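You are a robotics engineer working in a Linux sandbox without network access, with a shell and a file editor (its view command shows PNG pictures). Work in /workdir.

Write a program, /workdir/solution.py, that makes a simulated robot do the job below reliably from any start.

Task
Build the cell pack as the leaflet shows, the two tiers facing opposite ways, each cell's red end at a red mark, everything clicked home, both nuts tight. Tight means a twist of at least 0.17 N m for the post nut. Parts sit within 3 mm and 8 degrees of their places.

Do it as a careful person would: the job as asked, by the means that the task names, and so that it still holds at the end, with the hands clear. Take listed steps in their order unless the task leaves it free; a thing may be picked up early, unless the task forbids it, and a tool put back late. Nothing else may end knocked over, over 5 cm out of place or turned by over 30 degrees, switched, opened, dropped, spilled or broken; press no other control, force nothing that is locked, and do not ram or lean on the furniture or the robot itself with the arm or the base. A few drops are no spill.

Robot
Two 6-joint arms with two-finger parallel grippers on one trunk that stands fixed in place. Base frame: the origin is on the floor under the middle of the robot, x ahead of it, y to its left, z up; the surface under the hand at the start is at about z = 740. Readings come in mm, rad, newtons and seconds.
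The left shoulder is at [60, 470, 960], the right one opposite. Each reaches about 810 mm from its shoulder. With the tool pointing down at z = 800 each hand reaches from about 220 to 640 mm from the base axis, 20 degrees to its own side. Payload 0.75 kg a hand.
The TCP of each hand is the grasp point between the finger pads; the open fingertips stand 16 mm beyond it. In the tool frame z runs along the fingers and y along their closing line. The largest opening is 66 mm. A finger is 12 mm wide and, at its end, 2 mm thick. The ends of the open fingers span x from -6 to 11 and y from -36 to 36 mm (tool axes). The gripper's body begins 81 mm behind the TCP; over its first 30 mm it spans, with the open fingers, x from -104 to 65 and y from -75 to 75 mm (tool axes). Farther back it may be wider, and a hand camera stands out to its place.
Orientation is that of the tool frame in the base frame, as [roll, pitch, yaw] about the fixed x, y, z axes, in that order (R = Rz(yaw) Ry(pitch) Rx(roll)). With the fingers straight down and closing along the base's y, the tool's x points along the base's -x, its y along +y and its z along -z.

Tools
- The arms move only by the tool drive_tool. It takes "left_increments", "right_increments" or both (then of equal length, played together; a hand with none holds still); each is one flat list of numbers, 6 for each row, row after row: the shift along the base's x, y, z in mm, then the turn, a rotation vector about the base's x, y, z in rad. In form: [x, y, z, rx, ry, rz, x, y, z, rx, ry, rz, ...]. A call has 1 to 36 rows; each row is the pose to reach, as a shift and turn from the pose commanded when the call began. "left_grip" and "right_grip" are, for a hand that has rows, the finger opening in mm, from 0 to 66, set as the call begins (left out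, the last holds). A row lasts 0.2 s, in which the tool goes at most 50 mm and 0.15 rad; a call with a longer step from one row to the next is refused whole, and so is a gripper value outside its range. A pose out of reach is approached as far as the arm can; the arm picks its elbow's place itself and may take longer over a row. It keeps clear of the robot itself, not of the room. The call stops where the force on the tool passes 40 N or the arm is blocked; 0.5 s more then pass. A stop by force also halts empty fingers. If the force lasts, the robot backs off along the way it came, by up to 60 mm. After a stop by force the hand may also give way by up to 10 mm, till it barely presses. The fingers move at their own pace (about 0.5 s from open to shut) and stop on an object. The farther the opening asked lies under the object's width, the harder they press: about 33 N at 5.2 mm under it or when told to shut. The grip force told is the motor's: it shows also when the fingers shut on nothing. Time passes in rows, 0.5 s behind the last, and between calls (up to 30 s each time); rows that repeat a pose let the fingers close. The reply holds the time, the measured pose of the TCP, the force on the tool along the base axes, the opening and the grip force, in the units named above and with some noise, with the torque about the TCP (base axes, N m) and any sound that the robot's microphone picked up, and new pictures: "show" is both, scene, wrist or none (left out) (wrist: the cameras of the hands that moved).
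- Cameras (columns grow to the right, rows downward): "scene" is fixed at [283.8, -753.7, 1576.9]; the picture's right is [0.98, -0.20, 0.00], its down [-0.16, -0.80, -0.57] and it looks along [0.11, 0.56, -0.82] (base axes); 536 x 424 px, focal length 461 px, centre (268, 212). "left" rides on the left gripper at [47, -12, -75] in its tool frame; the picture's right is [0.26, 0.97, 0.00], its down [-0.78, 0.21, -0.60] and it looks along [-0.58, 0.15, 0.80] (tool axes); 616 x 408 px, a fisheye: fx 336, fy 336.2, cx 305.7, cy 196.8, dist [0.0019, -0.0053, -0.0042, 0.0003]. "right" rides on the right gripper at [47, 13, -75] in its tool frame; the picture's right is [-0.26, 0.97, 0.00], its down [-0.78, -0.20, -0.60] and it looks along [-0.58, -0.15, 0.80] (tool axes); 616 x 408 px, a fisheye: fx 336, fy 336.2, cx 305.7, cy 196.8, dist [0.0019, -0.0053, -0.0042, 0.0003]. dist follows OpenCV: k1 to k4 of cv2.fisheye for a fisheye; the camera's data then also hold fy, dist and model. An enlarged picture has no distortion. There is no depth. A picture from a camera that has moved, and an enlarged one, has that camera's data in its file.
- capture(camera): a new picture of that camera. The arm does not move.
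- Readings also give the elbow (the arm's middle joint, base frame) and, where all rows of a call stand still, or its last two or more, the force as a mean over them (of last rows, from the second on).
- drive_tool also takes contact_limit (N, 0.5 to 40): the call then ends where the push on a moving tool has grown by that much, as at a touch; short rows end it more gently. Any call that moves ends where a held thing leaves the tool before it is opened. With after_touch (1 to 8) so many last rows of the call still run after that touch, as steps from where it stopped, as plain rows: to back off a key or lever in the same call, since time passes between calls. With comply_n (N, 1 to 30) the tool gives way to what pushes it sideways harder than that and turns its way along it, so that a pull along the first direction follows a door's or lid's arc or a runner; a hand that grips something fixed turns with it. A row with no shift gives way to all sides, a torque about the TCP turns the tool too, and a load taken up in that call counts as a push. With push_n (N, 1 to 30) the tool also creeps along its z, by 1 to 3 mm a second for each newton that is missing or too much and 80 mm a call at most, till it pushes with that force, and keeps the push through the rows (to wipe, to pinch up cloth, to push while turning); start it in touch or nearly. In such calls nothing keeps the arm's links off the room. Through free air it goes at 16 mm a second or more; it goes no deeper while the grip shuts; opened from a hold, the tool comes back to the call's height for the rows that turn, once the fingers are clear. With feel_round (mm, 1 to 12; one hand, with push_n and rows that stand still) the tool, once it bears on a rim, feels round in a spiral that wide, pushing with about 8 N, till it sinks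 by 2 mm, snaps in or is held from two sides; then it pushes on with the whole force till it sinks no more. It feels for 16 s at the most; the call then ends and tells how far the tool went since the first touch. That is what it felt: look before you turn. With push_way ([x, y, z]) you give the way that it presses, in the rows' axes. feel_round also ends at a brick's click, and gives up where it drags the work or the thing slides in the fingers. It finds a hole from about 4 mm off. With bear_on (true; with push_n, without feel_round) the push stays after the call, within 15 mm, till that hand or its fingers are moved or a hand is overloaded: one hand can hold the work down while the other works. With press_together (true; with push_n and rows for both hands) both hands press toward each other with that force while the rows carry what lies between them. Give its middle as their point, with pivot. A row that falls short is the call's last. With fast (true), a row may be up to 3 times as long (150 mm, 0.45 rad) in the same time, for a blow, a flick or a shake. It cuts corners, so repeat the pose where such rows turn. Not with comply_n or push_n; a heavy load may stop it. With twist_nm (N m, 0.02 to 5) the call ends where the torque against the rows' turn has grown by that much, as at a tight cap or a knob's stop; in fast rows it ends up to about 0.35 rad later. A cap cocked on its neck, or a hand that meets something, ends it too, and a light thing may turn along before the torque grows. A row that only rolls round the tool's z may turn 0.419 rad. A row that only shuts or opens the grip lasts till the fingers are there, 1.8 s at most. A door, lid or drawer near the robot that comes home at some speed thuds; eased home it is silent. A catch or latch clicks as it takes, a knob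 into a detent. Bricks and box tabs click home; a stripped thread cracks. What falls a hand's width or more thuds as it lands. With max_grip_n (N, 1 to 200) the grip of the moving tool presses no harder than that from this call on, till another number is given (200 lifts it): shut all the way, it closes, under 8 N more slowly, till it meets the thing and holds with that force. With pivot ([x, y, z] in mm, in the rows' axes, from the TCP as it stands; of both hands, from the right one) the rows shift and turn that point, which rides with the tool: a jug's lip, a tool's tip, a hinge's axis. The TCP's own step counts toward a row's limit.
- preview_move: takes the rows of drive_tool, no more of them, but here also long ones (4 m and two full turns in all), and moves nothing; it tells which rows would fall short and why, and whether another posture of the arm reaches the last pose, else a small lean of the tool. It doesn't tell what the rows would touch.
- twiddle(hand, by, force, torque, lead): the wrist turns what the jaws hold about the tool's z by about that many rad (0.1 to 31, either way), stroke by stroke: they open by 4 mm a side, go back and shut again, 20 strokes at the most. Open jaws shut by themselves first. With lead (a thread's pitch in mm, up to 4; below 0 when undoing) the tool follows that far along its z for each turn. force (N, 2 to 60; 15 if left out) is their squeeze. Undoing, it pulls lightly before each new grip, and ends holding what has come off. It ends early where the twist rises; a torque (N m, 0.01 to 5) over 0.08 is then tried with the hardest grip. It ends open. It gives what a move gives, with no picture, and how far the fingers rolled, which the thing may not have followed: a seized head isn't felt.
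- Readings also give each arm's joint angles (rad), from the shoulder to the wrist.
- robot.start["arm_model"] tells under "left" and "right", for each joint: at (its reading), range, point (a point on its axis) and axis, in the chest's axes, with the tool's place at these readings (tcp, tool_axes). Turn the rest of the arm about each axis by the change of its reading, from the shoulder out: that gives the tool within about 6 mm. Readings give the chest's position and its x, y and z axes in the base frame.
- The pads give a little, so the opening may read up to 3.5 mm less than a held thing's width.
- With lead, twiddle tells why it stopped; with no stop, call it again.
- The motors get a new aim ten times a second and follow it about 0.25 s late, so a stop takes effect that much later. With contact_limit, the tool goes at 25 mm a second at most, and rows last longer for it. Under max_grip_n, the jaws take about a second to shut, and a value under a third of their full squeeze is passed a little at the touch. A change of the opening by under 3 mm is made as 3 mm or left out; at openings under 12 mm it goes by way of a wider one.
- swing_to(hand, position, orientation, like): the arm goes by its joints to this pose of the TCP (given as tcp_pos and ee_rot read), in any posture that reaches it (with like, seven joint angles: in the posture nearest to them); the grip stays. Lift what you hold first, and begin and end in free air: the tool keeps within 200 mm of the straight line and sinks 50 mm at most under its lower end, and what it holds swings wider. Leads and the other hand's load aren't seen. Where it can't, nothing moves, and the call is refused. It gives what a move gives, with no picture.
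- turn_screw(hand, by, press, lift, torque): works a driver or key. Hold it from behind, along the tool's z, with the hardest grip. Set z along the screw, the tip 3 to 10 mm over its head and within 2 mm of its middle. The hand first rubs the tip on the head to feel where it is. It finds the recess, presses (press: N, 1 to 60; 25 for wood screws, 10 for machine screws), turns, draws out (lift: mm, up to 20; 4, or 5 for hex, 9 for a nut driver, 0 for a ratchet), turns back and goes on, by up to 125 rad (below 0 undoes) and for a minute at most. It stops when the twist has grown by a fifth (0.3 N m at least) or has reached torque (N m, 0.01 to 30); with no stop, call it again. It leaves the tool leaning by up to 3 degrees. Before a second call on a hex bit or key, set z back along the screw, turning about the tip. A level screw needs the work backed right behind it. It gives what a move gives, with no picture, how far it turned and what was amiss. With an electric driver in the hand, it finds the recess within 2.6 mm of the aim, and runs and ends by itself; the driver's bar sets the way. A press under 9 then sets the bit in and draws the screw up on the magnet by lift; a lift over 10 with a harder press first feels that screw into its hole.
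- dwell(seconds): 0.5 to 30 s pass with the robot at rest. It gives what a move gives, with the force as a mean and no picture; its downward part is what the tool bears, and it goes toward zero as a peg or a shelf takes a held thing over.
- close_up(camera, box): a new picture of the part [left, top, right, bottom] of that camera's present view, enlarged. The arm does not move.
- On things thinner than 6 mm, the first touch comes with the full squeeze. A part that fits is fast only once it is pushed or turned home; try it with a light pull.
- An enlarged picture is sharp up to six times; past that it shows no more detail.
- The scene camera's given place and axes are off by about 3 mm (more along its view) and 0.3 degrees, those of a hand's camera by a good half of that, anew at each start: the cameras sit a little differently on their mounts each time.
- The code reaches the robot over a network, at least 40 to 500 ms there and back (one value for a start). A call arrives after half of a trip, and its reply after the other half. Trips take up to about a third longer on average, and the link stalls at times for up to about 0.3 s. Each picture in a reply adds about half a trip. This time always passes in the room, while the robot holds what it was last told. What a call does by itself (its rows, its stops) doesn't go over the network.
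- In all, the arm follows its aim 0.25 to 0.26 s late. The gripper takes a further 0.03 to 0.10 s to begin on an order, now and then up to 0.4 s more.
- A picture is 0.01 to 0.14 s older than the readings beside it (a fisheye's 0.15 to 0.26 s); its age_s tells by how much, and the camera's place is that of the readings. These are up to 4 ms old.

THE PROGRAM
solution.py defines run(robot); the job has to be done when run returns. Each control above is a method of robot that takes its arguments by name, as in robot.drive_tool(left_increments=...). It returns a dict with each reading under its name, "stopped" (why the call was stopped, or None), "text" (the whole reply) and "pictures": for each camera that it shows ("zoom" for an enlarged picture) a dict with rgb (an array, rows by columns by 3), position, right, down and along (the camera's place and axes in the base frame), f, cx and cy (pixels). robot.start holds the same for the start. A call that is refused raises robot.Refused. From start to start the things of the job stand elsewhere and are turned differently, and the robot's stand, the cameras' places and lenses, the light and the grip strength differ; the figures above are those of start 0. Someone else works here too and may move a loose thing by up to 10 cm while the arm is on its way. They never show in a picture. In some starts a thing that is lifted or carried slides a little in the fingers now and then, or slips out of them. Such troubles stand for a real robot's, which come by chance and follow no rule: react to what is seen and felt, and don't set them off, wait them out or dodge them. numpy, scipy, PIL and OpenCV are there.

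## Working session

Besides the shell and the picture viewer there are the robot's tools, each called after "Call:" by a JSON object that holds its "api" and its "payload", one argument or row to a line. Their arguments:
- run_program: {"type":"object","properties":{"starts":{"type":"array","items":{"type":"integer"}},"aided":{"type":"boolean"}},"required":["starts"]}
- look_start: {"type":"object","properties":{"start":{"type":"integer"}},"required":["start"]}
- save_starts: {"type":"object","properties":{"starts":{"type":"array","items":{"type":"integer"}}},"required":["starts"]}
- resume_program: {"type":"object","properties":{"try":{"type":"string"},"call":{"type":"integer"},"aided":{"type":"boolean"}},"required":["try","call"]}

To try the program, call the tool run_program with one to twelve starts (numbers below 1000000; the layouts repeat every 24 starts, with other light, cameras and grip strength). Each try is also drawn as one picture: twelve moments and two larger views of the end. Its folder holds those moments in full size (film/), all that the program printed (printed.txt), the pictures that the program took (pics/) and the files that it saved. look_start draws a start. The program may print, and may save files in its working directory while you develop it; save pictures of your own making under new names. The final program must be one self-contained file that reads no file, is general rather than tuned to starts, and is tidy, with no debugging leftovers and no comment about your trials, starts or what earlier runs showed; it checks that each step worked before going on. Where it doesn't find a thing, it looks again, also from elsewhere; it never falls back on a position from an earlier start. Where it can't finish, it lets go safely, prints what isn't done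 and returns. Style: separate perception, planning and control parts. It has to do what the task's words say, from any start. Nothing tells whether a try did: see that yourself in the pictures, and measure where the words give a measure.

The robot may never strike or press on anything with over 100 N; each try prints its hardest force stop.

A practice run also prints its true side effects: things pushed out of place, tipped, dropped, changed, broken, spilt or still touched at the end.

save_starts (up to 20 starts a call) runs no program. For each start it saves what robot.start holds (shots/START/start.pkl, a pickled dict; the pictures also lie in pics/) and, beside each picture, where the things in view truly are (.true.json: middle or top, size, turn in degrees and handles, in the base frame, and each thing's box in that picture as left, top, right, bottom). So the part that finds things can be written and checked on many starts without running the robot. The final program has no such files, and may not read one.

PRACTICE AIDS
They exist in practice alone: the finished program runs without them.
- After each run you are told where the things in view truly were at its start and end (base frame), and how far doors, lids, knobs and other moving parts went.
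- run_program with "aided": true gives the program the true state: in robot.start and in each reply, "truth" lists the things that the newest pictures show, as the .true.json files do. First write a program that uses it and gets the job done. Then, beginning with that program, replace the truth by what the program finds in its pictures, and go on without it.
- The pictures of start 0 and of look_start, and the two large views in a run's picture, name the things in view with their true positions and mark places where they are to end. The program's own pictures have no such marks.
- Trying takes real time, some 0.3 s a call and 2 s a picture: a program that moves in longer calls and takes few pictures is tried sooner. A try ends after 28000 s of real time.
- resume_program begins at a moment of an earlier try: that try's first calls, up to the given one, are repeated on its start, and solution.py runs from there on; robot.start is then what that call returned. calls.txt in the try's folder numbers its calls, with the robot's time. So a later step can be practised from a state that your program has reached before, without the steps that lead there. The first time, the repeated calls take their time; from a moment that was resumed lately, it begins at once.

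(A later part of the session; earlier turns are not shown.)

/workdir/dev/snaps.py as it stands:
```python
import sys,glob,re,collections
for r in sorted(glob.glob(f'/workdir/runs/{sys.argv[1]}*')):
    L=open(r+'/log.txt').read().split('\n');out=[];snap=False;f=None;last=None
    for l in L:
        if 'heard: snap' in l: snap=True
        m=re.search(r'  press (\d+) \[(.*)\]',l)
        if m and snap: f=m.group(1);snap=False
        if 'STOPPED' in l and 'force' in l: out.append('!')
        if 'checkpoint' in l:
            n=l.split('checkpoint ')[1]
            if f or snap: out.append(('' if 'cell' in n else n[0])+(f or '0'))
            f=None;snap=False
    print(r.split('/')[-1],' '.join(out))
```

```bash
cd /workdir; cat src/b_parts.py
```

```text
# =====================================================================================
# The parts. The pack's frame has its origin under the middle between the posts, x away
# from the robot, y along the posts' line and z up.
# =====================================================================================

WHITE, RED, YELLOW, GREEN = (230, 230, 230), (210, 40, 40), (230, 190, 30), (40, 160, 70)
TEAL, BRASS, STEEL, SLATE = (30, 160, 170), (190, 140, 30), (170, 170, 170), (75, 78, 92)
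DARK, BLACK, GROUND, FINGER = (45, 45, 50), (15, 15, 15), (150, 150, 150), (1, 2, 3)
MAT_BLUE, WOOD, SMOKE = (145, 155, 180), (215, 200, 160), (105, 120, 145)
IS_RED, IS_GOLD, IS_GREEN, IS_TEAL = range(4)
TINT_OF = {RED: IS_RED, YELLOW: IS_GOLD, BRASS: IS_GOLD, GREEN: IS_GREEN, TEAL: IS_TEAL}

MAT_Z, TABLE_Z, RISER = 750.0, 740.0, 8.0
ROW_PITCH, MAT_SPAN, TABLE_SPAN = 270.0, ((-206.5, 118.5), (-399.5, 399.5)), ((-272, 400), (-750, 750))
BAYS = (-73.5, -46.5, -19.5, 19.5, 46.5, 73.5)
PLATE, TIER, BAY_FLOOR = 7.2, 22.7, 2.9
PLATE_SPAN = (-55.6, 49.6), (-117.6, 117.6)
POST_Y, POST_TOP = 99.0, 65.0
CELL_RADIUS, CELL_LENGTH = 9.15, 65.0
DECK_TOP, BLOCK_TOP, SOCKET_TOP = 5.0, 18.9, 16.0
SOCKET_AT, SLOT_Y = (-28.0, -56.0), 19.0
NUT_TOP, BLADE, NOSE = 17.0, 11.5, 9.0
FUSE_SIZE, PLUG_SIZE, COVER_SIZE = (8.9, 28.8, 21.3), (9.8, 16.6, 19.6), (20.0, 80.0, 40.2)


def mark(xs, ys, z, colour):
    return box(xs, ys, (z, z + 0.05), colour)


def tray_shape(z):
    """One tier of bays with its red marks at +x."""
    top, floor = z + TIER, z + BAY_FLOOR
    solids = [box((-44, 44), (-87, 87), (z, floor), WHITE), box((-34, 34), (-4.9, 4.9), (z, top - 0.3), WHITE)]
    for side in (-1, 1):
        wall = ((44, z), (44, top), (34.8, top), (32.9, top - 3.1), (32.9, z))
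        solids.append(Solid([(side * x, y, h) for x, h in wall for y in (-87, 87)], WHITE))
        solids.append(box((-16, 16), (side * 87, side * 111), (z, top), WHITE))
    divider = ((9.6, z), (9.6, z + 11.9), (11.6, z + 14.5), (13.5, z + 14.5), (13.5, z))
    for y in BAYS:
        solids += [Solid([(x, y + side * d, h) for d, h in divider for x in (-32.9, 32.9)], WHITE) for side in (-1, 1)]
        solids += [mark((35.5, 43.4), around(y, 22), top, RED), box((44, 44.05), around(y, 22), (z + 7.6, z + 20.8), RED),
                   mark(around(20, 15), around(y, 4), floor, RED), mark(around(20, 4), around(y, 15), floor, RED)]
    return solids


def deck_shape():
    solids = [box((-44, 44), (-110.5, 110.5), (0, DECK_TOP), SLATE), box((-8, 8), (-38, 38), (DECK_TOP, BLOCK_TOP), DARK),
              mark((-24, -15), (-31, -7), DECK_TOP, GREEN), mark((-24, -15), (7, 31), DECK_TOP, YELLOW),
              box((16.1, 40), (-70, 70), (DECK_TOP, 6.4), GREEN),
              box(around(SOCKET_AT[0], 12.1), around(SOCKET_AT[1], 19.1), (DECK_TOP, SOCKET_TOP), YELLOW)]
    solids += [box(around(27.5, 10.8), around(y, 9.9), (6.4, 8.5), DARK) for y in (-55, -40, -10, 25, 40, 55)]
    for side in (-1, 1):
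        solids.append(rod((0, side * 98.7, 0), 2, 4.1, (DECK_TOP, DECK_TOP + 0.05), BLACK))
        solids.append(mark(around(0, 5.7), around(side * SLOT_Y, 27.7), BLOCK_TOP, BLACK))
    return solids


def base_shape():
    posts = [rod((0, side * POST_Y, 0), 2, 2.85, (PLATE, POST_TOP), STEEL, 12) for side in (-1, 1)]
    return tray_shape(PLATE) + posts + [box(*PLATE_SPAN, (0, PLATE - 0.3), DARK), box((-55.3, -45.7), (42.4, 69.8), (PLATE - 0.3, 18.6), YELLOW)]


def holder_shape():
    return tray_shape(0) + [rod((0, side * POST_Y, 0), 2, 3.9, (TIER, TIER + 0.05), BLACK) for side in (-1, 1)]


def pegs(length, height):
    return [box(around(x, length), around(side * (166 + 19 * k), 2.8), (0, height), DARK)
            for x in (-125.2, -173.5) for side in (-1, 1) for k in range(12)]


def mat_shape():
    """The mat with its pegs and stands, and the table under it."""
    solids = [box(*MAT_SPAN, (TABLE_Z - MAT_Z, 0), MAT_BLUE), box(*TABLE_SPAN, (-40, TABLE_Z - MAT_Z), WOOD)]
    solids += pegs(7.8, 3.7)
    stands = ((-15.5, 12.5, 19.5, 10), (42, 9.6, 32.5, 13), (100.5, 9.6, 32.5, 13))
    return solids + [box(around(-173, thick), around(y, wide), (0, high), DARK) for y, thick, wide, high in stands]


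def with_tints(solids, wanted):
    return [solid for solid in solids if TINT_OF.get(solid.colour) in wanted]


def block(size, colour, bevel=0.0):
    return box(around(0, size[0]), around(0, size[1]), (0, size[2]), colour, bevel)


def fuse_shape(colour):
    return [block(FUSE_SIZE, colour, 0.5)] + [box((-0.5, 0.5), (side * 4.5, side * 12.5), (-BLADE, 0), STEEL) for side in (-1, 1)]


def cover_shape():
    points = block(np.add(COVER_SIZE, (0, 0, 1)), SMOKE, 1.0).points - EZ
    return [Solid(points[points[:, 2] > -0.5], SMOKE)]


class Grip:
    """A place to hold a part by. The fingers come down the frame's z, close along its y and reach `depths` below it.

    The point `centre` of the pads (along the tool's x) goes to one of the `spots` on the frame's x.
    """

    def __init__(self, frame, width, depths, spots=(0,), centre=3.6):
        self.frame, self.width, self.depths, self.spots, self.centre = frame, width, depths, spots, centre


def block_grips(size, axes):
    """Grips on a block from each of its sides, closing along some of its axes."""
    size, grips = np.array(size), []
    for up in np.vstack([np.eye(3), -np.eye(3)]):
        for across in (np.eye(3)[axis] for axis in axes if not up[axis]):
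            along = np.cross(across, up)
            height, length = np.abs(up) @ size, np.abs(along) @ size
            depth = min(height / 2 - 0.7, 6.0)
            frame = pose(EZ * size[2] / 2 + up * max(height / 2 - 9, 0), np.stack([along, across, up], 1))
            grips.append(Grip(frame, across @ size, (depth, depth - 3), np.linspace(-1, 1, 3 if length < 30 else 5) * (length / 2 - 7)))
    return grips


class Kind:
    """A sort of part: its shape, its grips, its first solids' tints, the turns in which it rests and those that leave it the same."""

    def __init__(self, name, shape, grips=(), tints=(), rests=((0, 0, 0),), twins=((0, 0, 0),), squeeze=200.0, convincing=0.7):
        self.name, self.shape, self.grips, self.tints, self.squeeze, self.convincing = name, shape, grips, tints, squeeze, convincing
        self.skin = skin(shape, 4.0) if grips else None
        self.cores = [solid.middle + 0.7 * (skin([solid], solid.radius / 4) - solid.middle) for solid in shape[:len(tints)]]
        self.twins = np.array([spin(turn) for turn in twins])
        self.rests = [self.resting(spin(turn)) for turn in rests]

    def resting(self, turned):
        """The pose in which the part, so turned, lies centred on the level z = 0."""
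        points = apply(turned, np.vstack([solid.points for solid in self.shape]))
        middle = (points.min(0) + points.max(0)) / 2
        return shift(-middle[0], -middle[1], -points[:, 2].min()) @ turned


QUARTER = np.pi / 2
UPRIGHT, ON_FACE, ON_END, UPSIDE_DOWN = (0, 0, 0), (0, QUARTER, 0), (QUARTER, 0, 0), (0, np.pi, 0)
EITHER_WAY = ((0, 0, 0), (0, 0, np.pi))

MAT = Kind('mat', mat_shape())
BASE = Kind('base', base_shape(), [Grip(shift(z=PLATE + TIER - 3.8), 9.8, (3.3,), (-12, -6, 0, 6, 12))])
HOLDER = Kind('upper holder', holder_shape(), [Grip(flat(x, y, TIER - 9, QUARTER), 11.0, (7.0, 3.0), (-1.5, 0, 1.5))
                                             for x in (-38.5, 38.5) for y in BAYS[2:4]])
DECK = Kind('fuse deck', deck_shape(), [Grip(flat(0, 0, BLOCK_TOP - 7, QUARTER), 16.0, (5.0,), (-8, 0, 8))])
CELL = Kind('cell', [rod((0, 0, 0), 0, CELL_RADIUS, (-31.75, 16.75), TEAL), rod((0, 0, 0), 0, CELL_RADIUS, (16.75, 31.75), RED)],
            [Grip(np.eye(4), 2 * CELL_RADIUS, (4.0,), (-16, -8, 0, 8, 16))], (IS_TEAL, IS_RED),
            twins=[EX * angle * DEG for angle in (0, -5, 5, -10, 10, -20, 20, -32, 32)])
NUT = Kind('nut', [rod((0, 0, 0), 2, 11.15, (8, NUT_TOP), BRASS), rod((0, 0, 0), 2, 6.8, (0, 8), BRASS),
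                   rod((0, 0, 0), 2, 3.28, (NUT_TOP, NUT_TOP + 0.05), BLACK)],
           [Grip(shift(z=12.5), 22.5, (9.0,), centre=2.0), Grip(pose(EZ * 12.5, rot(ON_FACE)), 22.5, (7.0,)),
            Grip(pose(EZ * 12.5, rot(UPSIDE_DOWN)), 22.5, (3.3,))], (IS_GOLD,), (UPRIGHT, (0, 70 * DEG, 0), ON_FACE, UPSIDE_DOWN),
           [EZ * angle * DEG for angle in range(0, 360, 10)], convincing=0.45)
YELLOW_FUSE, GREEN_FUSE = (Kind(name, fuse_shape(colour), block_grips(FUSE_SIZE, (0, 1)), (tint,), (ON_FACE, ON_END), EITHER_WAY)
                           for name, colour, tint in (('yellow fuse', YELLOW, IS_GOLD), ('green fuse', GREEN, IS_GREEN)))
PLUG = Kind('plug', [block(PLUG_SIZE, RED, 0.9), box(around(0, 5.5), around(0, 12.7), (-NOSE, 0), YELLOW, 0.2)],
            block_grips(PLUG_SIZE, (0, 1)), (IS_RED, IS_GOLD), (ON_FACE, ON_END), EITHER_WAY)
COVER = Kind('cover', cover_shape(), block_grips(COVER_SIZE, (0, 2)), (), (ON_FACE, UPRIGHT, UPSIDE_DOWN, ON_END), EITHER_WAY, 15.0, 0.6)

LARGE = (BASE, HOLDER, DECK)
STOCK = {CELL: 12, NUT: 2, YELLOW_FUSE: 1, GREEN_FUSE: 1, PLUG: 1, COVER: 1}

# Room to leave for the leaflet behind the mat, the cloth beside it and the pegs on it.
SURROUNDINGS = [box((135, 400), (-235, 235), (-10, 350), WHITE), box((-40, 400), (-800, -425), (-10, 60), DARK)] + pegs(12, 6.5)
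# The robot's own stand, which it keeps its hands clear of.
STAND_SHAPE = [box((100, 180), (-600, 600), (700, 850), DARK), box((100, 158), (-600, 600), (700, 950), DARK)]


class Seat:
    """A part's `home` in the pack, with heights above that: at `entry` its `guides` meet the pack, `bite` lower they are surely
    in, and at `give` it may be let go. It is pressed with `forces` while held, and after that on its `top`.
    """

    def __init__(self, name, kind, home, guides, entry, top, forces=(), bite=3.0, give=0.0):
        self.name, self.kind, self.home, self.guides = name, kind, home, np.array(guides, float)
        self.entry, self.top, self.forces, self.bite, self.give = entry, top, forces, bite, give
        self.clicks = kind not in (HOLDER, DECK, NUT)
        self.shape = moved(kind.shape, home)


def cell_seats(tier, z, yaw):
    return [Seat(f'{tier} cell {k + 1}', CELL, flat(0, BAYS[k], z + BAY_FLOOR + CELL_RADIUS, yaw), [(-32, 0, 0), (32, 0, 0)],
                 20.0, 8.2, bite=2.0, give=10.5) for k in (5, 4, 0, 1, 2, 3)]


HOLDER_Z, DECK_Z = PLATE + TIER, PLATE + 2 * TIER
HOLES, RISING = [(0, -POST_Y, 0), (0, POST_Y, 0)], (6, 11, 16, 21)
HOLDER_SEAT = Seat('upper holder', HOLDER, flat(0, 0, HOLDER_Z, np.pi), HOLES, POST_TOP - HOLDER_Z, TIER, (6,))
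DECK_SEAT = Seat('fuse deck', DECK, shift(z=DECK_Z), HOLES, POST_TOP - DECK_Z, BLOCK_TOP, (6,))
NUT_SEATS = [Seat(f'{side} nut', NUT, shift(0, y, DECK_Z + DECK_TOP), [(0, 0, 0)], POST_TOP - DECK_Z - DECK_TOP, NUT_TOP, bite=0.8)
             for side, y in (('left', POST_Y), ('right', -POST_Y))]
FUSE_SEATS = [Seat(kind.name, kind, shift(0, y, DECK_Z + BLOCK_TOP), [(0, -8, -BLADE), (0, 8, -BLADE)], BLADE, FUSE_SIZE[2], RISING)
              for kind, y in ((YELLOW_FUSE, SLOT_Y), (GREEN_FUSE, -SLOT_Y))]
COVER_SEAT = Seat('cover', COVER, shift(z=DECK_Z + DECK_TOP), [(0, -38, 0), (0, 38, 0)], BLOCK_TOP - DECK_TOP, COVER_SIZE[2], bite=6.0)
PLUG_SEAT = Seat('plug', PLUG, shift(*SOCKET_AT, DECK_Z + SOCKET_TOP), [(0, -5, -NOSE), (0, 5, -NOSE)], NOSE, PLUG_SIZE[2], RISING)
LEAFLET = [*cell_seats('lower', PLATE, 0), HOLDER_SEAT, *cell_seats('upper', HOLDER_Z, np.pi), DECK_SEAT, *NUT_SEATS, *FUSE_SEATS, COVER_SEAT, PLUG_SEAT]
```

```bash
cd /workdir; cat src/e_world.py; cat dev/hooks.py dev/x6.py; cat dev/ed.py
```

```text
# =====================================================================================
# What is known of the room
# =====================================================================================

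class Thing:
    """A part and its pose. It has a `seat` once it is in the pack, and a `landmark` while it serves the calibration.

    `evidence` is how well it has been seen, and `failures` how often the work on it has gone wrong.
    """

    def __init__(self, kind, place):
        self.kind, self.place = kind, place
        self.landmark, self.seat, self.held, self.clicked = None, None, False, False
        self.evidence, self.failures = 0.0, 0

    @property
    def loose(self):
        return not (self.seat or self.held)

    @property
    def middle(self):
        return apply(self.place, self.kind.shape[0].middle)


class Relief:
    """The heights of the room's surfaces on a grid of 1 mm."""

    CORNER, SIZE = np.array([140, -800]), np.array([630, 1600])
    # For the fingertips, the shanks and the hand's body: the least room beside and under them, and what is ample.
    TIGHT, AMPLE, TRAVEL = ((1, 0.2), (3, 1), (11, 4)), ((4, 0.2), (7, 5), (20, 12)), ((14, 14), (16, 14), (24, 14))

    def __init__(self, bodies):
        self.layers = {0: np.zeros(self.SIZE, np.float32)}
        for solids, place in bodies:
            for solid in solids:
                self.add(solid, place)

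    def add(self, solid, place):
        outline = apply(place, solid.points)[:, :2] - self.CORNER
        low, high = (np.clip(v, 0, self.SIZE).astype(int) for v in (np.ceil(outline.min(0)), outline.max(0) + 1))
        xs, ys = (np.arange(low[k], high[k], dtype=np.float32) + self.CORNER[k] - np.float32(place[k, 3]) for k in (0, 1))
        top, bottom = np.float32(np.inf), np.float32(-np.inf)
        for (a, b, c), d in zip(solid.planes[:, :3] @ place[:3, :3].T, solid.planes[:, 3]):
            level = np.add.outer(np.float32(a) * xs + np.float32(d), np.float32(b) * ys) / np.float32(-c if abs(c) > 1e-5 else -1e-5)
            top, bottom = (top, np.maximum(bottom, level)) if c < -1e-5 else (np.minimum(top, level), bottom)
        window = self.layers[0][low[0]:high[0], low[1]:high[1]]
        np.maximum(window, np.where(top >= bottom, top + np.float32(place[2, 3]), 0), out=window)

    def height(self, points, radius=0):
        """The highest surface within a radius of each point, or with a radius below 0 the lowest."""
        if radius not in self.layers:
            spread = cv2.dilate if radius > 0 else cv2.erode
            self.layers[radius] = spread(self.layers[0], np.ones((2 * abs(radius) + 1,) * 2, np.uint8))
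        rows, columns = (np.clip(points[..., k] - (self.CORNER[k] - 0.5), 0, self.SIZE[k] - 1).astype(np.intp) for k in (0, 1))
        return self.layers[radius][rows, columns]

    def room(self, tools, clouds, margins):
        """For each pose of the tool, by how much the clouds of points on it could sink before one lacks its margins."""
        least = np.full(len(tools), np.inf)
        for cloud, (beside, under) in zip(clouds, margins):
            for k in range(0, len(tools), 200):
                some = tools[k:k + 200].astype(np.float32)
                points = cloud.astype(np.float32) @ some[:, :3, :3].transpose(0, 2, 1) + some[:, None, :3, 3]
                least[k:k + 200] = np.minimum(least[k:k + 200], (points[..., 2] - self.height(points, beside)).min(1) - under)
        return least


class World:
    def __init__(self):
        self.things, self.tops = [], (None, None)
        self.unseen = [([box((150, 770), (-800, 800), (TABLE_Z, 822), GROUND)], np.eye(4))]

    def add(self, kind, place):
        self.things.append(Thing(kind, place))
        return self.things[-1]

    def all(self, kind):
        return [thing for thing in self.things if thing.kind is kind]

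    def the(self, kind):
        return next(iter(self.all(kind)), None)

    def loose(self, kind):
        return [thing for thing in self.all(kind) if thing.loose]

    def complete(self):
        return all(len(self.all(kind)) >= count for kind, count in STOCK.items())

    def pack(self):
        """The base and all that has been put into it, from the bottom up."""
        return [self.the(BASE)] + sorted((thing for thing in self.things if thing.seat), key=lambda thing: LEAFLET.index(thing.seat))

    def pack_shape(self):
        return BASE.shape + [solid for thing in self.pack()[1:] if thing.kind is not COVER for solid in thing.seat.shape]

    def seated_in(self, seat):
        return next((thing for thing in self.things if thing.seat is seat), None)

    def on_pack(self, thing):
        x, y, _ = apply(inv(self.the(BASE).place), thing.middle)
        return abs(x) < PLATE_SPAN[0][1] + 8 and abs(y) < PLATE_SPAN[1][1] + 8

    def platforms(self):
        """The relief of the large parts, on which small ones may lie."""
        bodies = [(thing.kind.shape, thing.place) for thing in self.things if thing.seat or (thing.kind in LARGE and not thing.held)]
        key = [place.round(1).tobytes() for _, place in bodies]
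        if key != self.tops[0]:
            self.tops = key, Relief(bodies)
        return self.tops[1]

    def move_pack(self, place):
        for thing in self.pack():
            thing.place = place @ thing.seat.home if thing.seat else place

    def bodies(self, without=()):
        return [(thing.kind.shape, thing.place) for thing in self.things if thing not in without]

    def relief(self, without=(), reserved=()):
        return Relief(self.bodies(without) + self.unseen + list(reserved) + [(STAND_SHAPE, np.eye(4))]
                      + [(SURROUNDINGS, mat.place) for mat in self.all(MAT)])
import pickle,time,traceback,sys
np.set_printoptions(precision=2,suppress=True,linewidth=200)
OUT=open('log.txt','w',buffering=1);PICS=[];DEV={'calls':0,'t':0}
def log(*a): print('%5.0f c%d'%(DEV['t'],DEV['calls']),*[('%.2f'%x if isinstance(x,(float,np.floating)) else x) for x in a],file=OUT)
def hook(owner,name):
    def deco(f):
        old=getattr(owner,name);setattr(owner,name,lambda *a,**k:f(old,*a,**k))
    return deco
def six(a,b): return between(a,b)*[1,1,1,57.3,57.3,57.3]
@hook(Link,'call')
def _(old,self,tool,**k):
    self.reply['stopped']=None;r=old(self,tool,**k);DEV['calls']+=1;DEV['t']=r['t']
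    if r['stopped']: log('STOPPED',tool,r['stopped'][:110])
    return r
@hook(Hand,'picture')
def _(old,self):
    c=DEV['calls'];p=keep(old,self)
    if DEV['calls']>c+1: log('  unsteady',DEV['calls']-c)
    return p
@hook(Hand,'close_up')
def _(old,*a): return keep(old,*a)
def keep(old,self,*a,**k):
    p=old(self,*a,**k);p.number=DEV['calls']
    d={k:v for k,v in p.__dict__.items() if k not in('screens','_channels','arm','rgb')};d.update(png=cv2.imencode('.png',p.rgb)[1],side=self.side,errors=self.arm.errors.copy(),given=self.arm.given_mount.copy())
    if 'W' in DEV: d['world']=[(t.kind.name,t.place.copy(),t.seat and t.seat.name) for t in DEV['W'].world.things]
    PICS.append(d);return p
@hook(Finder,'sight')
def _(old,self,picture,thing,*a,**k):
    b=thing.place;r=old(self,picture,thing,*a,**k);f=DEV.get('fit')
    log('sight',picture.arm.side[0],thing.kind.name,'FAIL' if r is None else '%.2f %d innov %s'%(f.share,f.count,six(b,f.place)));return r
@hook(Finder,'fit_level')
def _(old,*a,**k): DEV['fit']=old(*a,**k);return DEV['fit']
def dump(w):
    pickle.dump(dict(trace=TRACE,pics=PICS,arms={s:(h.arm.errors,h.arm.given_mount) for s,h in w.hands.items()},world=[(t.kind.name,t.place,t.seat and t.seat.name) for t in w.world.things]),open('dev.pkl','wb'))

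import base64,zlib
KINDS={k.name:k for k in (MAT,BASE,HOLDER,DECK,CELL,NUT,YELLOW_FUSE,GREEN_FUSE,PLUG,COVER)}
SEATS={s.name:s for s in LEAFLET}
def desc(t): return '%s(%.0f %.0f %.0f y%.0f e%.0f)'%(t.kind.name[:4],*t.middle,heading(t.place[:,0 if t.kind in(CELL,NUT,BASE,HOLDER,DECK,MAT) else 1])/DEG,t.evidence)
CKS={}
def checkpoint(job,name):
    w=job.worker;T=w.world.things
    d=dict(calls=DEV['calls'],reply={k:np.array(v).tolist() for k,v in w.link.reply.items() if k not in('pictures','truth','arm_model','text')},parked=[h.side for h in w.parked],
      things=[(t.kind.name,{**t.__dict__,'kind':None,'seat':t.seat and t.seat.name,'landmark':None}) for t in T],
      hands={s:dict({k:v for k,v in h.__dict__.items() if k not in('link','arm','lens','held','plan','lost')},held=h.held and T.index(h.held),arm=(h.arm.given_mount,h.arm.errors),lens={**h.lens.__dict__,'rgb':None}) for s,h in w.hands.items()})
    CKS[name]=d;pickle.dump(CKS,open('ck.pkl','wb'));log('== checkpoint',name)
def restore(robot):
    d=pickle.loads(base64.b64decode(RESUME));w=Worker.__new__(Worker);w.link=Link(robot);w.link.reply={**d['reply'],**w.link.reply};w.world=World();w.world.unseen=[];w.hands={}
    for n,t in d['things']: x=w.world.add(KINDS[n],None);x.__dict__.update(t,kind=KINDS[n],seat=t['seat'] and SEATS[t['seat']])
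    for s,v in d['hands'].items():
        h=w.hands[s]=Hand.__new__(Hand);h.__dict__.update(v,plan=None,lost=[],link=w.link,arm=Arm(s,v['arm'][0]),lens=Picture.__new__(Picture),held=v['held'] and w.world.things[v['held']]);h.arm.errors=v['arm'][1];h.lens.__dict__.update(v['lens'])
    w.finder=Finder(w.world,[h.arm for h in w.hands.values()]);w.parked={w.hands[s] for s in d['parked']};DEV['calls']=d['calls']
    j=Job.__new__(Job);j.worker,j.world,j.arms=w,w.world,[h.arm for h in w.hands.values()];j.troubled=False;w.sweeps=0;return j
def tilt(t): return np.arccos(np.clip(-t[2,2],-1,1))/DEG
@hook(Link,'call')
def _(old,self,tool,**k):
    r=old(self,tool,**k);x=[l for l in r.get('text','').split('\n') if l and not l.startswith(('t:','left','right','chest','stops so','stopped in'))]
    if x and tool!='close_up' and 'show' not in k: log('  text',x)
    return r
@hook(Worker,'approach')
def _(old,self,thing,plan):
    b=thing.place;log('approach',plan.arm.side[0],desc(thing),'cost',plan.cost,'tilts %.0f %.0f'%(tilt(b@plan.pick_twin@plan.grasp),tilt(plan.goal@plan.put_twin@plan.grasp)),'w',plan.width,plan.opening,'to',plan.seat.name if plan.seat else plan.goal[:3,3])
    r=old(self,thing,plan);log('  seen',six(b,thing.place),'ok' if r is not None else 'REPLAN');return r
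@hook(Worker,'grasp')
def _(old,self,hand,thing,plan,tool):
    try: old(self,hand,thing,plan,tool)
    finally: log('  grasp miss',six(tool,hand.tool),'gap',hand.gap,hand.read('grip_force'))
@hook(Finder,'fit_held')
def _(old,self,p,thing,*a):
    f=old(self,p,thing,*a);R=np.kron(np.eye(2),p.tool[:3,:3].T);log('  held',f.share,f.count,R@six(thing.place,f.place));return f
@hook(Finder,'track_pack')
def _(old,self,p,*a):
    b=self.world.the(BASE).place;r=old(self,p,*a);n=self.world.the(BASE).place;log('  pack',r,six(b,n),n[:3,3]);return r
@hook(Hand,'align')
def _(old,self,goal,pts,*a):
    c=DEV['calls'];b=self.miss(self.on_arc(goal,pts),pts)[0];r=old(self,goal,pts,*a);log('  align %.2f -> %.2f in %d, above %.1f'%(b,r,DEV['calls']-c,self.miss(goal,pts)[1]));return r
@hook(Hand,'sink')
def _(old,self,depth,pts):
    b=self.tool;r=old(self,depth,pts);log('  sink',depth,apply(self.tool,pts).mean(0)-apply(b,pts).mean(0),'F',self.read('force'));return r
@hook(Hand,'press')
def _(old,self,goal,pt,forces):
    b=self.tool;c=DEV['calls'];old(self,goal,pt,forces);log('  press',forces[min(DEV['calls']-c-2,len(forces)-1)],apply(self.tool,pt)-apply(goal,pt),'from',apply(b,pt)-apply(goal,pt),'tilt%.0f'%tilt(goal),TRACE[-2][4][:3].round())
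@hook(Worker,'release')
def _(old,self,hand,*a):
    t=hand.held;old(self,hand,*a);log('  released',desc(t),'in pack',six(np.eye(4),inv(self.world.the(BASE).place)@t.place),'gap',hand.gap)
def truth(w,*names):
    T=w.link.reply.get('truth',[]);b=[t for t in T if t['name']=='pack base']
    return ['%s %s y%s t%s z%s'%(t['name'][-6:],t['centre'][:2],t['yaw'],t['tilt'],t['foot_top_z']) for t in T if 'cell' not in t['name'][-6:] and (not b or np.linalg.norm(np.subtract(t['centre'],b[0]['centre']))<115)]
@hook(Finder,'open_side')
def _(old,*a): r=old(*a);log('  open side',r);return r
@hook(Finder,'measure')
def _(old,self,p,t): f=old(self,p,t);log('  measure',t.kind.name,f.share,f.count,six(t.place,f.place));return f
def weigh(hand):
    q0=hand.q;band=STICKING+LOADED_FRICTION*hand.arm.loads(q0);b=q0+DROOP*hand.arm.loads(q0);out=[]
    for s in (1,-1,1,-1):
        amp=(band+0.03)*s*np.array([1,-1,1,1,1,1])
        hand.command(list(np.linspace(hand.aim,b+amp,8)[1:])+[b+amp]*2);q=hand.q
        out.append(hand.aim-q-DROOP*hand.arm.loads(q))
    out=np.array(out);pt=apply(hand.load,hand.held.kind.shape[0].middle) if hand.held else TIP
    log('  weigh',hand.held and hand.held.kind.name,'mid',out.mean(0)*1000,'half',(out[::2].mean(0)-out[1::2].mean(0))*500,'per N',hand.arm.rates(q0,[pt])[0,:,2]/STIFFNESS)
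    hand.follow([q0])
TRACE=[]
@hook(Hand,'command')
def _(old,self,*a,**k):
    r=old(self,*a,**k);TRACE.append((DEV['calls'],self.side,self.aim.copy(),self.q,np.r_[self.read('force'),self.read('wrist_torque')],self.held and self.held.kind.name,np.array(a[0])));return r
@hook(Finder,'fit_seated')
def _(old,self,p,t,*a): f,at=old(self,p,t,*a);log('  seated',t.kind.name,f.share,f.count,six(np.eye(4),at));return f,at
@hook(Worker,'enter')
def _(old,self,hand,seat,offset):
    r=old(self,hand,seat,offset);log('  enter',seat.name,offset,r,'!!' if (r.mean() if seat.kind is CELL else r.max())>=seat.entry-seat.bite else '');return r
@hook(Worker,'tighten')
def _(old,*a): r=old(*a);log('  twist',r,'idle',a[-1]);return r
@hook(Failed,'__init__')
def _(old,self,m): old(self,m);log('FAILED',m)
for _n in ('clarify','look_for','relocate'):
    hook(Worker,_n)(lambda old,self,t,n=_n:(log('!!',n,desc(t)),old(self,t))[1])
@hook(Worker,'survey')
def _(old,self,*a): log('!! survey 0',a[0]);r=old(self,*a);log('  surveyed',len(r),len(self.world.things));return r
@hook(Finder,'search_cover')
def _(old,*a): r=old(*a);log('  covers',['%.2f(%.0f %.0f %.0f)'%(s,*apply(p,COVER.shape[0].middle)) for s,p in r[:4]]);return r
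@hook(Hand,'let_go')
def _(old,self): log('  let go',self.held.kind.name,self.gap);return old(self)
@hook(Hand,'feel')
def _(old,self): b=self.tool;old(self);log('  !feel',six(b,self.tool))
SKIP=STOP=None
def run(robot):
    j=restore(robot) if RESUME else Job(robot);w=DEV['W']=j.worker
    steps=[('looked',j.look_around),('near',j.draw_base_near)]+[(s.name,lambda s=s:j.fill(s)) for s in LEAFLET if s.kind is not SKIP]+[('away',j.withdraw)]
    if RESUME: steps=steps[[n for n,f in steps].index(RESUME_AT)+1:]
    try:
        for n,f in steps:
            j.persist(f);checkpoint(j,n)
            if n==STOP: break
            if n=='looked': log(*[desc(t) for t in w.world.things])
        print('built')
    except Failed as e: print('gave up at',n)
    except Exception: log(traceback.format_exc());print('crash',traceback.format_exc()[-300:])
    finally: dump(w)
def sub(f,a,b,n=1):
    f=f if '/' in f else [g for g in __import__('glob').glob('/workdir/src/*.py') if g.split('/')[-1].startswith(f)][0]
    s=open(f).read();assert a in s,(f,a);open(f,'w').write(s.replace(a,b,n))
def cut(f,a,b,new):
    "replace from the text a up to (not including) the text b; b None = end"
    f=f if '/' in f else [g for g in __import__('glob').glob('/workdir/src/*.py') if g.split('/')[-1].startswith(f)][0]
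    s=open(f).read();i=s.index(a);j=len(s) if b is None else s.index(b,i+1);open(f,'w').write(s[:i]+new+s[j:])
```

```bash
cd /workdir; ls runs | tail -12; for s in 11 18 22; do f=$(ls -d runs/043_start$s)/log.txt; n=$(grep -n 'FAILED the cell does not sit' $f | head -1 | cut -d: -f1); echo "== $s"; sed -n "$((n-26)),$((n))p" $f | cut -c1-170 | grep -v 'pack True' ; done
```

```text
042_start14
042_start15
042_start6
042_start8
043_start11
043_start12
043_start17
043_start18
043_start20
043_start21
043_start22
043_start23
== 11
  668 c382   align 2.18 -> 0.59 in 2, above 4.9
  670 c383   sink 6.86 [-1.17 -1.96 -7.47] F [-2.7, -3.3, 2.5]
  675 c386   text ['heard: snap']
  676 c387   press 16 [-1.16 -0.56 -0.47] from [-0.6  -1.29  9.89] tilt7 [ 7.  7. 18.]
  678 c389 == checkpoint lower cell 2
  678 c389 approach r cell(411 -367 759 y-0 e73) cost 2.07 tilts 8 12 w 18.30 30.30 to lower cell 3
  688 c395   measure cell 0.92 163 [-0.49  0.3   1.2  -1.89  0.77 -0.11]
  688 c395   seen [ 0.03  0.22  1.   -4.83  2.27 -0.71] ok
  693 c397   grasp miss [-0.69 -0.63 -1.31 -0.    0.13 -0.2 ] gap 16.90 32.50
  700 c403   held 0.83 150 [-0.27  0.12  0.15 -0.08 -1.19 -0.59]
  705 c407   align 1.80 -> 0.86 in 2, above 7.9
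  707 c408   sink 14.92 [ -2.01  -3.23 -13.76] F [5.3, 3.1, 3.9]
  709 c409   enter lower cell 3 0.00 [9.03 8.96] 
  709 c409   let go cell 16.90
  710 c410   released cell(459 -56 777 y-0 e77) in pack [ -0.43 -20.47  28.25  -0.13   0.06   0.09] gap 21.10
  718 c416   align 2.41 -> 1.02 in 2, above 5.1
  719 c417   sink 7.06 [-1.49 -1.76 -8.05] F [1.1, 0.7, 3.0]
  729 c423 STOPPED drive_tool stopped in row 5 (right hand): the force on the tool passed its limit at 40 N (the readings are from after the
  730 c424   press 31 [-4.14  0.08 -2.88] from [-1.53 -0.51  9.51] tilt15 [-7. -5.  1.]
  737 c431   seated cell 0.15 28 [ 0.01 -0.08  3.77  0.02 -0.08  0.1 ]
  744 c436   seated cell 0.11 27 [ 0.2  -0.04 12.09 -0.    0.25 -0.01]
  753 c441   seated cell 0.21 47 [ 0.18  0.15 13.22  0.03 -0.28  0.02]
  753 c441 FAILED the cell does not sit in its place
== 18
  774 c381   sink 10.37 [ -2.19  -3.08 -11.72] F [-1.5, -1.7, 1.6]
  779 c384   text ['heard: snap']
  781 c385   press 16 [-1.72 -0.08  1.45] from [-0.84 -1.29  9.16] tilt15 [13. 15. 20.]
  784 c387 == checkpoint lower cell 3
  784 c387 approach l cell(366 314 759 y-2 e68) cost 2.18 tilts 9 22 w 18.30 30.30 to lower cell 4
  799 c393   measure cell 0.99 198 [-0.03 -1.39  0.06  0.47 -0.56  0.85]
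  799 c393   seen [-0.03 -1.39  0.06  0.47 -0.56  0.85] ok
  804 c395   grasp miss [ 0.71  0.63 -0.63  0.14 -0.03  0.21] gap 16.90 32.60
  813 c401   held 0.92 194 [ 0.35  0.43 -0.57 -0.04  0.33 -0.02]
  818 c404   align 2.27 -> 0.37 in 1, above 5.7
  820 c405   sink 12.74 [ -1.56   2.51 -13.1 ] F [-2.4, 2.8, 3.6]
  822 c406   enter lower cell 4 0.00 [7.82 8.03] 
  822 c406   let go cell 16.90
  823 c407   released cell(458 12 777 y-1 e68) in pack [-0.01 19.1  27.18  0.16 -0.19 -0.14] gap 20.50
  834 c414   align 0.34 -> 0.34 in 0, above 6.6
  836 c415   sink 8.62 [-0.5   0.42 -7.54] F [3.6, -6.2, 3.5]
  847 c421 STOPPED drive_tool stopped in row 5 (left hand): the force on the tool passed its limit at 41 N (the readings are from after the 
  849 c422   press 31 [-1.05 -0.99  9.22] from [ 0.25 -0.87 11.57] tilt23 [-6. 10.  2.]
  863 c430   seated cell 0.39 79 [-0.01  0.14 10.79 -0.04 -0.23 -0.47]
  872 c435   seated cell 0.17 43 [-0.03 -0.03  5.72 -0.01  0.01  0.02]
  881 c440   seated cell 0.34 64 [-0.03  0.07 10.73  0.01 -0.3   0.14]
  881 c440 FAILED the cell does not sit in its place
== 22
  716 c381   sink 10.21 [ -1.88  -2.29 -13.01] F [-11.0, -12.6, 3.2]
  722 c384   text ['heard: snap']
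  723 c385   press 16 [-0.21 -0.12  0.98] from [-0.46 -1.49  7.71] tilt15 [ 6.  8. 18.]
  726 c387 == checkpoint lower cell 2
  726 c387 approach r cell(358 -368 759 y-1 e68) cost 2.24 tilts 9 21 w 18.30 30.30 to lower cell 3
  732 c392   measure cell 0.96 264 [-0.19 -0.07  0.02 -1.28  0.26  0.11]
  732 c392   seen [-0.17 -0.   -0.19 -3.92 -0.46 -0.47] ok
  736 c394   grasp miss [ 0.46 -0.81 -1.67 -0.23 -0.15 -0.34] gap 16.80 33.00
  745 c400   held 0.90 191 [-0.06 -0.15 -0.19 -0.1   0.26 -0.08]
  750 c403   align 2.20 -> 1.07 in 1, above 5.9
  752 c404   sink 12.94 [ -2.03  -2.2  -12.75] F [5.0, 4.3, 3.2]
  753 c405   enter lower cell 3 0.00 [8.75 8.83] 
  753 c405   let go cell 16.80
  755 c406   released cell(478 -19 778 y-1 e100) in pack [ -0.59 -20.45  28.04  -0.03  -0.07   0.08] gap 20.80
  766 c414   align 1.38 -> 0.14 in 1, above 5.2
  767 c415   sink 7.19 [-1.6  -1.68 -6.26] F [-0.3, -0.2, 4.3]
  775 c420 STOPPED drive_tool stopped in row 3 (right hand): the force on the tool passed its limit at 40 N (the readings are from after the
  777 c421   press 26 [1.47 2.35 9.3 ] from [-0.73 -0.41 11.43] tilt22 [-0. -1.  2.]
  789 c429   seated cell 0.18 23 [-0.02  0.1  -0.57 -0.    0.02  0.15]
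  796 c434   seated cell 0.10 15 [-0.11  0.03 -0.33 -0.01 -0.15  0.  ]
  806 c439   seated cell 0.35 54 [0.2  0.53 4.48 0.   0.01 0.38]
  806 c439 FAILED the cell does not sit in its place
```

```bash
cd /workdir; cat dev/tr.py; python3 dev/tr.py 043_start11 416 424; python3 dev/tr.py 043_start18 414 422; python3 dev/tr.py 043_start22 414 421; python3 dev/snaps.py 043 2>&1 | tail -30 | cut -c1-200
```

```text
exec(open('/workdir/dev/lib.py').read())
run=sorted(glob.glob(f'/workdir/runs/{sys.argv[1]}*'))[0];D=pickle.load(open(run+'/dev.pkl','rb'))
A={}
for s,(e,g) in D['arms'].items(): A[s]=Arm(s,g);A[s].errors=e
a,b=int(sys.argv[2]),int(sys.argv[3])
for c,s,aim,q,F,held,aims in D['trace']:
    if a<=c<=b:
        T=A[s].true_pose(q);print(c,s[0],'tip',apply(T,TIP).round(1),'z',T[:3,2],'y',T[:3,1],'F',F[:3].round(0),held,len(aims))
        if len(sys.argv)>4: print(np.array([np.r_[apply(A[s].true_pose(x-DROOP*A[s].loads(x)),TIP),A[s].true_pose(x)[:3,2]] for x in aims[:8]]))
416 r tip [472.1 -54.2 795.5] z [ 0.26  0.   -0.97] y [0.01 1.   0.01] F [ 4.  4. -4.] None 2
417 r tip [470.6 -56.  787.4] z [ 0.25 -0.01 -0.97] y [ 0.01  1.   -0.  ] F [1. 1. 3.] None 4
418 r tip [469.4 -56.3 775.1] z [ 0.25 -0.   -0.97] y [0.01 1.   0.  ] F [ 3.  6. 10.] None 5
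419 r tip [469.4 -56.4 775.1] z [ 0.25 -0.   -0.97] y [ 0.01  1.   -0.  ] F [-7. -6. 11.] None 5
420 r tip [469.4 -56.5 775. ] z [ 0.25 -0.01 -0.97] y [ 0.01  1.   -0.  ] F [ 8.  9. 19.] None 5
421 r tip [469.4 -56.6 774.9] z [ 0.25 -0.01 -0.97] y [ 0.01  1.   -0.  ] F [13. 16. 22.] None 5
422 r tip [467.5 -56.9 772.7] z [ 0.25 -0.01 -0.97] y [ 0.01  1.   -0.  ] F [ 1.  2. 21.] None 5
423 r tip [467.3 -56.7 773. ] z [ 0.25 -0.01 -0.97] y [ 0.01  1.   -0.  ] F [-7. -5.  1.] None 5
424 r tip [468.  -55.4 775.1] z [ 0.25 -0.   -0.97] y [ 0.02  1.   -0.  ] F [ 4.  5. -0.] None 3
414 l tip [470.8  11.3 798.7] z [ 0.39 -0.01 -0.92] y [-0.02 -1.    0.  ] F [-6.  8.  2.] None 5
415 l tip [470.3  11.7 791.1] z [ 0.39 -0.01 -0.92] y [-0.02 -1.   -0.  ] F [ 4. -6.  4.] None 5
416 l tip [469.6  12.1 787.2] z [ 0.39 -0.01 -0.92] y [-0.02 -1.   -0.  ] F [-8. 10. 17.] None 5
417 l tip [469.6  12.2 787.2] z [ 0.39 -0.01 -0.92] y [-0.02 -1.    0.  ] F [-6.  9. 19.] None 5
418 l tip [469.8  12.1 787.1] z [ 0.39 -0.01 -0.92] y [-0.02 -1.    0.  ] F [  9. -12.  27.] None 5
419 l tip [469.7  12.3 787. ] z [ 0.39 -0.01 -0.92] y [-0.02 -1.    0.  ] F [  9. -14.  31.] None 5
420 l tip [469.5  12.7 786.8] z [ 0.38 -0.01 -0.92] y [-0.01 -1.    0.01] F [ 2. -1. 33.] None 5
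421 l tip [469.   12.7 787.1] z [ 0.38 -0.01 -0.92] y [-0.01 -1.    0.01] F [-6. 10.  2.] None 5
422 l tip [469.   11.6 788.7] z [ 0.38 -0.01 -0.92] y [-0.01 -1.    0.01] F [-2.  2. -5.] None 3
414 r tip [491.2 -17.5 797. ] z [ 0.39 -0.01 -0.92] y [-0.02 -1.    0.  ] F [11. 14. -4.] None 2
415 r tip [489.6 -19.1 790.8] z [ 0.38 -0.02 -0.92] y [-0.02 -1.    0.01] F [-0. -0.  4.] None 4
416 r tip [491.2 -17.4 788.2] z [ 0.39 -0.01 -0.92] y [-0.02 -1.    0.  ] F [ 6.  9. 16.] None 5
417 r tip [491.2 -17.5 788. ] z [ 0.39 -0.   -0.92] y [-0.02 -1.   -0.  ] F [ 1.  2. 21.] None 5
418 r tip [491.2 -17.6 787.9] z [ 0.39 -0.   -0.92] y [-0.02 -1.   -0.01] F [-3. -2. 25.] None 5
419 r tip [490.7 -16.9 787.1] z [ 0.39  0.   -0.92] y [-0.02 -1.   -0.01] F [10. 11. 26.] None 5
420 r tip [491.2 -16.9 787.4] z [ 0.39  0.   -0.92] y [-0.02 -1.   -0.01] F [-0. -1.  2.] None 5
421 r tip [491.8 -16.4 788.7] z [ 0.39  0.   -0.92] y [-0.02 -1.   -0.01] F [-3. -4. -6.] None 3
043_start11 11 16 11 16 ! 21 16 21 11 6 11 6 21 y16 g16 c21 p6
043_start12 11 11 11 21 11 16 16 16 16 11 11 11 ! y21 g16
043_start17 16 11 16 11 21 16 6 11 11 11 16 16 y16 ! ! g11 c6 p11
043_start18 11 11 11 11 16 ! 11 11 16 6 6 11 16 y16 ! ! g11 c16 p6
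043_start20 11 11 11 11 11 21 11 11 6 11 11 11 y16 g21 c6 p11
043_start21 11 11 11 11 6 16 11 21 11 11 6 16 y21 g16 c11 p11
043_start22 11 16 16 16 ! 16 11 11 6 21 11 11 11 y21 g21 c11 p21
043_start23 11 11 11 11 11 16 6 21 16 16 16 6 y16 g16 c16 p21
```

```bash
cd /workdir; for r in 040 041 042 043; do for d in runs/${r}_start*; do echo -n "${d#runs/} "; grep -E 'released cell|does not sit|checkpoint upper holder' $d/log.txt | awk '/released/{printf "%s ", $NF} /FAILED/{printf "!! "} /checkpoint/{printf "| "}'; echo; done; done
```

```text
040_start0 29.80 21.80 21.80 21.80 21.80 21.80 20.60 | 21.60 21.80 21.80 22.00 22.00 21.80 
040_start1 18.60 22.00 22.90 21.70 22.00 21.70 | 22.00 22.00 21.70 22.00 21.70 22.00 
040_start19 22.00 22.00 22.00 22.00 22.00 22.30 | 22.00 22.00 22.00 22.00 22.00 22.00 !! 
040_start3 22.00 22.00 22.00 22.00 21.20 22.30 
041_start0 29.80 21.80 21.80 21.80 22.00 21.60 21.60 | 21.80 21.80 20.20 21.80 20.60 21.80 
041_start1 
041_start10 20.80 22.00 22.00 22.00 21.20 21.60 | 22.00 22.00 22.00 22.00 22.00 21.60 
041_start19 22.00 21.80 22.00 22.00 22.00 20.90 | 22.00 22.00 21.20 22.00 21.80 21.80 
041_start2 29.90 21.60 22.00 22.00 22.00 22.00 22.00 | 21.80 22.00 22.00 22.00 21.80 22.00 !! !! 
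041_start4 21.80 21.80 21.80 21.80 21.80 21.80 | 21.80 21.80 21.80 21.80 21.80 21.80 
041_start6 22.00 22.00 21.60 22.00 22.00 22.00 | 21.20 22.00 
041_start8 21.80 21.80 21.80 21.80 21.60 21.80 | 21.80 21.80 21.80 21.80 
042_start1 20.10 22.00 22.00 21.70 22.00 22.00 | 22.00 22.00 21.40 22.00 22.00 21.10 !! 
042_start10 22.00 21.60 22.00 22.00 20.80 22.00 | 22.00 22.00 22.00 22.00 21.60 22.00 !! 
042_start11 29.80 29.80 
042_start12 30.00 
042_start14 22.00 22.00 21.50 22.00 20.80 21.20 | 22.50 21.80 21.80 22.00 21.00 22.00 
042_start15 22.00 22.00 22.00 22.00 22.00 22.00 | 22.00 22.00 22.00 22.00 22.00 22.00 !! 
042_start6 20.40 
042_start8 21.80 21.80 21.80 21.80 20.90 21.60 | 21.80 21.80 22.10 21.80 22.60 22.10 
043_start11 29.80 29.80 29.80 22.30 21.80 21.90 21.90 21.10 !! 21.80 22.30 | 22.10 21.90 21.90 21.80 21.90 21.90 
043_start12 30.00 21.80 21.80 21.40 21.80 21.80 22.60 | 21.80 21.80 21.80 21.80 21.80 21.80 
043_start17 21.90 21.90 21.80 21.90 22.20 22.10 | 21.90 21.80 22.00 21.90 22.00 21.40 
043_start18 29.90 21.80 21.80 20.30 22.10 21.10 20.50 !! 22.60 | 21.80 21.80 21.80 21.80 21.80 20.80 
043_start20 21.90 21.90 21.90 21.90 21.90 21.90 | 21.90 21.90 21.90 21.90 21.90 21.90 
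043_start21 21.80 21.80 21.80 21.80 22.20 21.80 | 21.80 21.80 21.80 21.80 21.80 21.80 
043_start22 30.00 21.80 22.10 21.80 21.80 20.80 !! 21.80 21.80 | 21.80 21.80 21.80 21.80 21.80 21.40 !! 
043_start23 29.80 21.60 21.80 21.80 21.80 21.40 21.80 | 21.80 21.80 21.80 21.80 22.10 21.80 
```

```bash
cd /workdir; grep -n -B8 -A10 'gap 20.40' runs/042_start6/log.txt | cut -c1-180; grep -n -B5 -A8 'gap 20.10' runs/042_start1/log.txt | cut -c1-180;  grep -n -B5 -A8 'gap 18.60' runs/040_start1/log.txt | cut -c1-180; python3 dev/tr.py 043_start11 408 415
```

```text
53-  364 c190   seen [-1.33 -1.71 -0.46 -1.21  3.52  0.27] ok
54-  368 c192   grasp miss [-0.55  0.56 -0.77  0.35  0.09 -0.08] gap 16.80 33.00
55-  377 c198   held 0.98 192 [ 0.09  0.04  0.09 -0.13  0.39 -0.01]
56-  378 c199   pack True [ 0.09  0.18  0.68  0.12 -0.02 -0.  ] [471.8   14.62 750.21]
57-  383 c203   align 2.35 -> 1.19 in 3, above 8.1
58-  385 c204   sink 15.10 [ -1.26   3.86 -12.54] F [2.3, -3.5, 3.4]
59-  386 c205   enter lower cell 6 0.00 [8.6  8.32] 
60-  386 c205   let go cell 16.80
61:  388 c206   released cell(466 89 778 y-2 e98) in pack [-0.79 74.55 27.71  0.46  0.25 -0.15] gap 20.40
62-  392 c210 STOPPED drive_tool stopped in row 4 (left hand): the force on the tool passed its limit at 40 N (the readings are from after the 
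63-  398 c215 STOPPED drive_tool stopped in row 4 (left hand): the force on the tool passed its limit at 40 N (the readings are from after the 
64-  403 c219 STOPPED drive_tool stopped in row 6 (left hand): the force on the tool passed its limit at 40 N (the readings are from after the 
65-  406 c222 FAILED the left hand does not get to its goal
66-  418 c228   pack False [0. 0. 0. 0. 0. 0.] [471.8   14.62 750.21]
67-  418 c228   pack False [0. 0. 0. 0. 0. 0.] [471.8   14.62 750.21]
68-  418 c228   pack False [0. 0. 0. 0. 0. 0.] [471.8   14.62 750.21]
69-  418 c228 !! relocate base(472 15 759 y-2 e0)
70-  420 c229 STOPPED drive_tool stopped in row 4 (left hand): the force on the tool passed its limit at 40 N (the readings are from after the 
71-  424 c233 STOPPED drive_tool stopped in row 3 (left hand): the force on the tool passed its limit at 40 N (the readings are from after the 
47-  364 c169   pack True [-0.23  0.4   0.31  0.08 -0.01 -0.01] [471.98  23.64 750.38]
48-  367 c171   align 1.67 -> 0.70 in 1, above 5.4
49-  369 c172   sink 12.40 [ -1.91   2.55 -12.13] F [-1.2, 2.3, 3.2]
50-  371 c173   enter lower cell 6 0.00 [8.97 8.67] 
51-  371 c173   let go cell 17.10
52:  372 c174   released cell(463 97 778 y1 e32) in pack [-0.39 73.68 28.07  0.01  0.27  0.19] gap 20.10
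53-  380 c180   pack True [-0.65  0.46 -0.16  0.19  0.04  0.04] [471.33  24.1  750.22]
54-  383 c182   align 1.25 -> 0.25 in 1, above 5.5
55-  385 c183   sink 7.53 [-2.2   1.09 -8.49] F [-1.3, 0.1, 3.6]
56-  389 c185   text ['heard: snap']
57-  390 c186   press 11 [-0.07 -0.14  0.91] from [-1.3  -0.51  9.53] tilt37 [ 4. -6. 15.]
58-  393 c188 == checkpoint lower cell 6
59-  393 c188 approach l cell(380 381 759 y-178 e48) cost 1.05 tilts 6 7 w 18.30 30.30 to lower cell 5
60-  404 c194   measure cell 0.93 248 [ 0.05 -0.    0.01 -0.67 -0.18 -0.08]
44-  308 c146   held 0.98 186 [ 0.74  0.09 -0.76 -0.    0.21  0.05]
45-  309 c147   pack True [-0.01  0.41  0.48 -0.   -0.03  0.09] [477.7   34.68 750.15]
46-  315 c151   align 2.77 -> 0.54 in 3, above 9.7
47-  317 c152   sink 16.65 [ -2.72   3.03 -15.62] F [-2.0, 3.6, 3.2]
48-  319 c153   enter lower cell 6 True 1.54 8.19
49:  320 c154   released cell(468 109 777 y1 e93) in pack [-0.82 74.76 27.44  0.11 -0.01  0.05] gap 18.60
50-  324 c157   align 1.36 -> 1.36 in 0, above 5.3
51-  326 c158   sink 7.26 [-1.01  0.83 -6.51] F [3.0, -3.1, 3.2]
52-  328 c159   text ['heard: snap']
53-  330 c160   press 13 [-3.1   3.19 -9.23]
54-  334 c164   pack False [0. 0. 0. 0. 0. 0.] [477.7   34.68 750.15]
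55-  334 c164   pack True [-2.19  8.69 -0.08  0.11 -0.12  1.32] [475.51  43.37 750.07]
56-  334 c165   seated cell 0.73 198 [-0.36  0.28 -0.76  0.01  0.08  0.1 ]
57-  334 c165 == checkpoint lower cell 6
408 r tip [465.7 -56.7 778.3] z [ 0.1   0.16 -0.98] y [0.03 0.99 0.17] F [5. 3. 4.] cell 7
409 r tip [466.3 -55.7 773.2] z [ 0.11  0.17 -0.98] y [0.02 0.98 0.17] F [3. 3. 4.] cell 4
410 r tip [466.2 -54.4 773.9] z [ 0.11  0.17 -0.98] y [0.02 0.98 0.18] F [-2. -3.  6.] None 1
411 r tip [466.3 -54.4 773.7] z [ 0.11  0.17 -0.98] y [0.02 0.98 0.18] F [4. 3. 5.] None 1
412 r tip [466.3 -54.9 796.6] z [ 0.11  0.17 -0.98] y [0.02 0.98 0.18] F [-1. -2. -7.] None 4
414 r tip [471.6 -56.6 794.4] z [ 0.25 -0.   -0.97] y [0.01 1.   0.  ] F [-12. -14.   1.] None 7
415 r tip [471.2 -54.4 794.8] z [ 0.25  0.   -0.97] y [0.01 1.   0.01] F [ 9. 11. -4.] None 2
```

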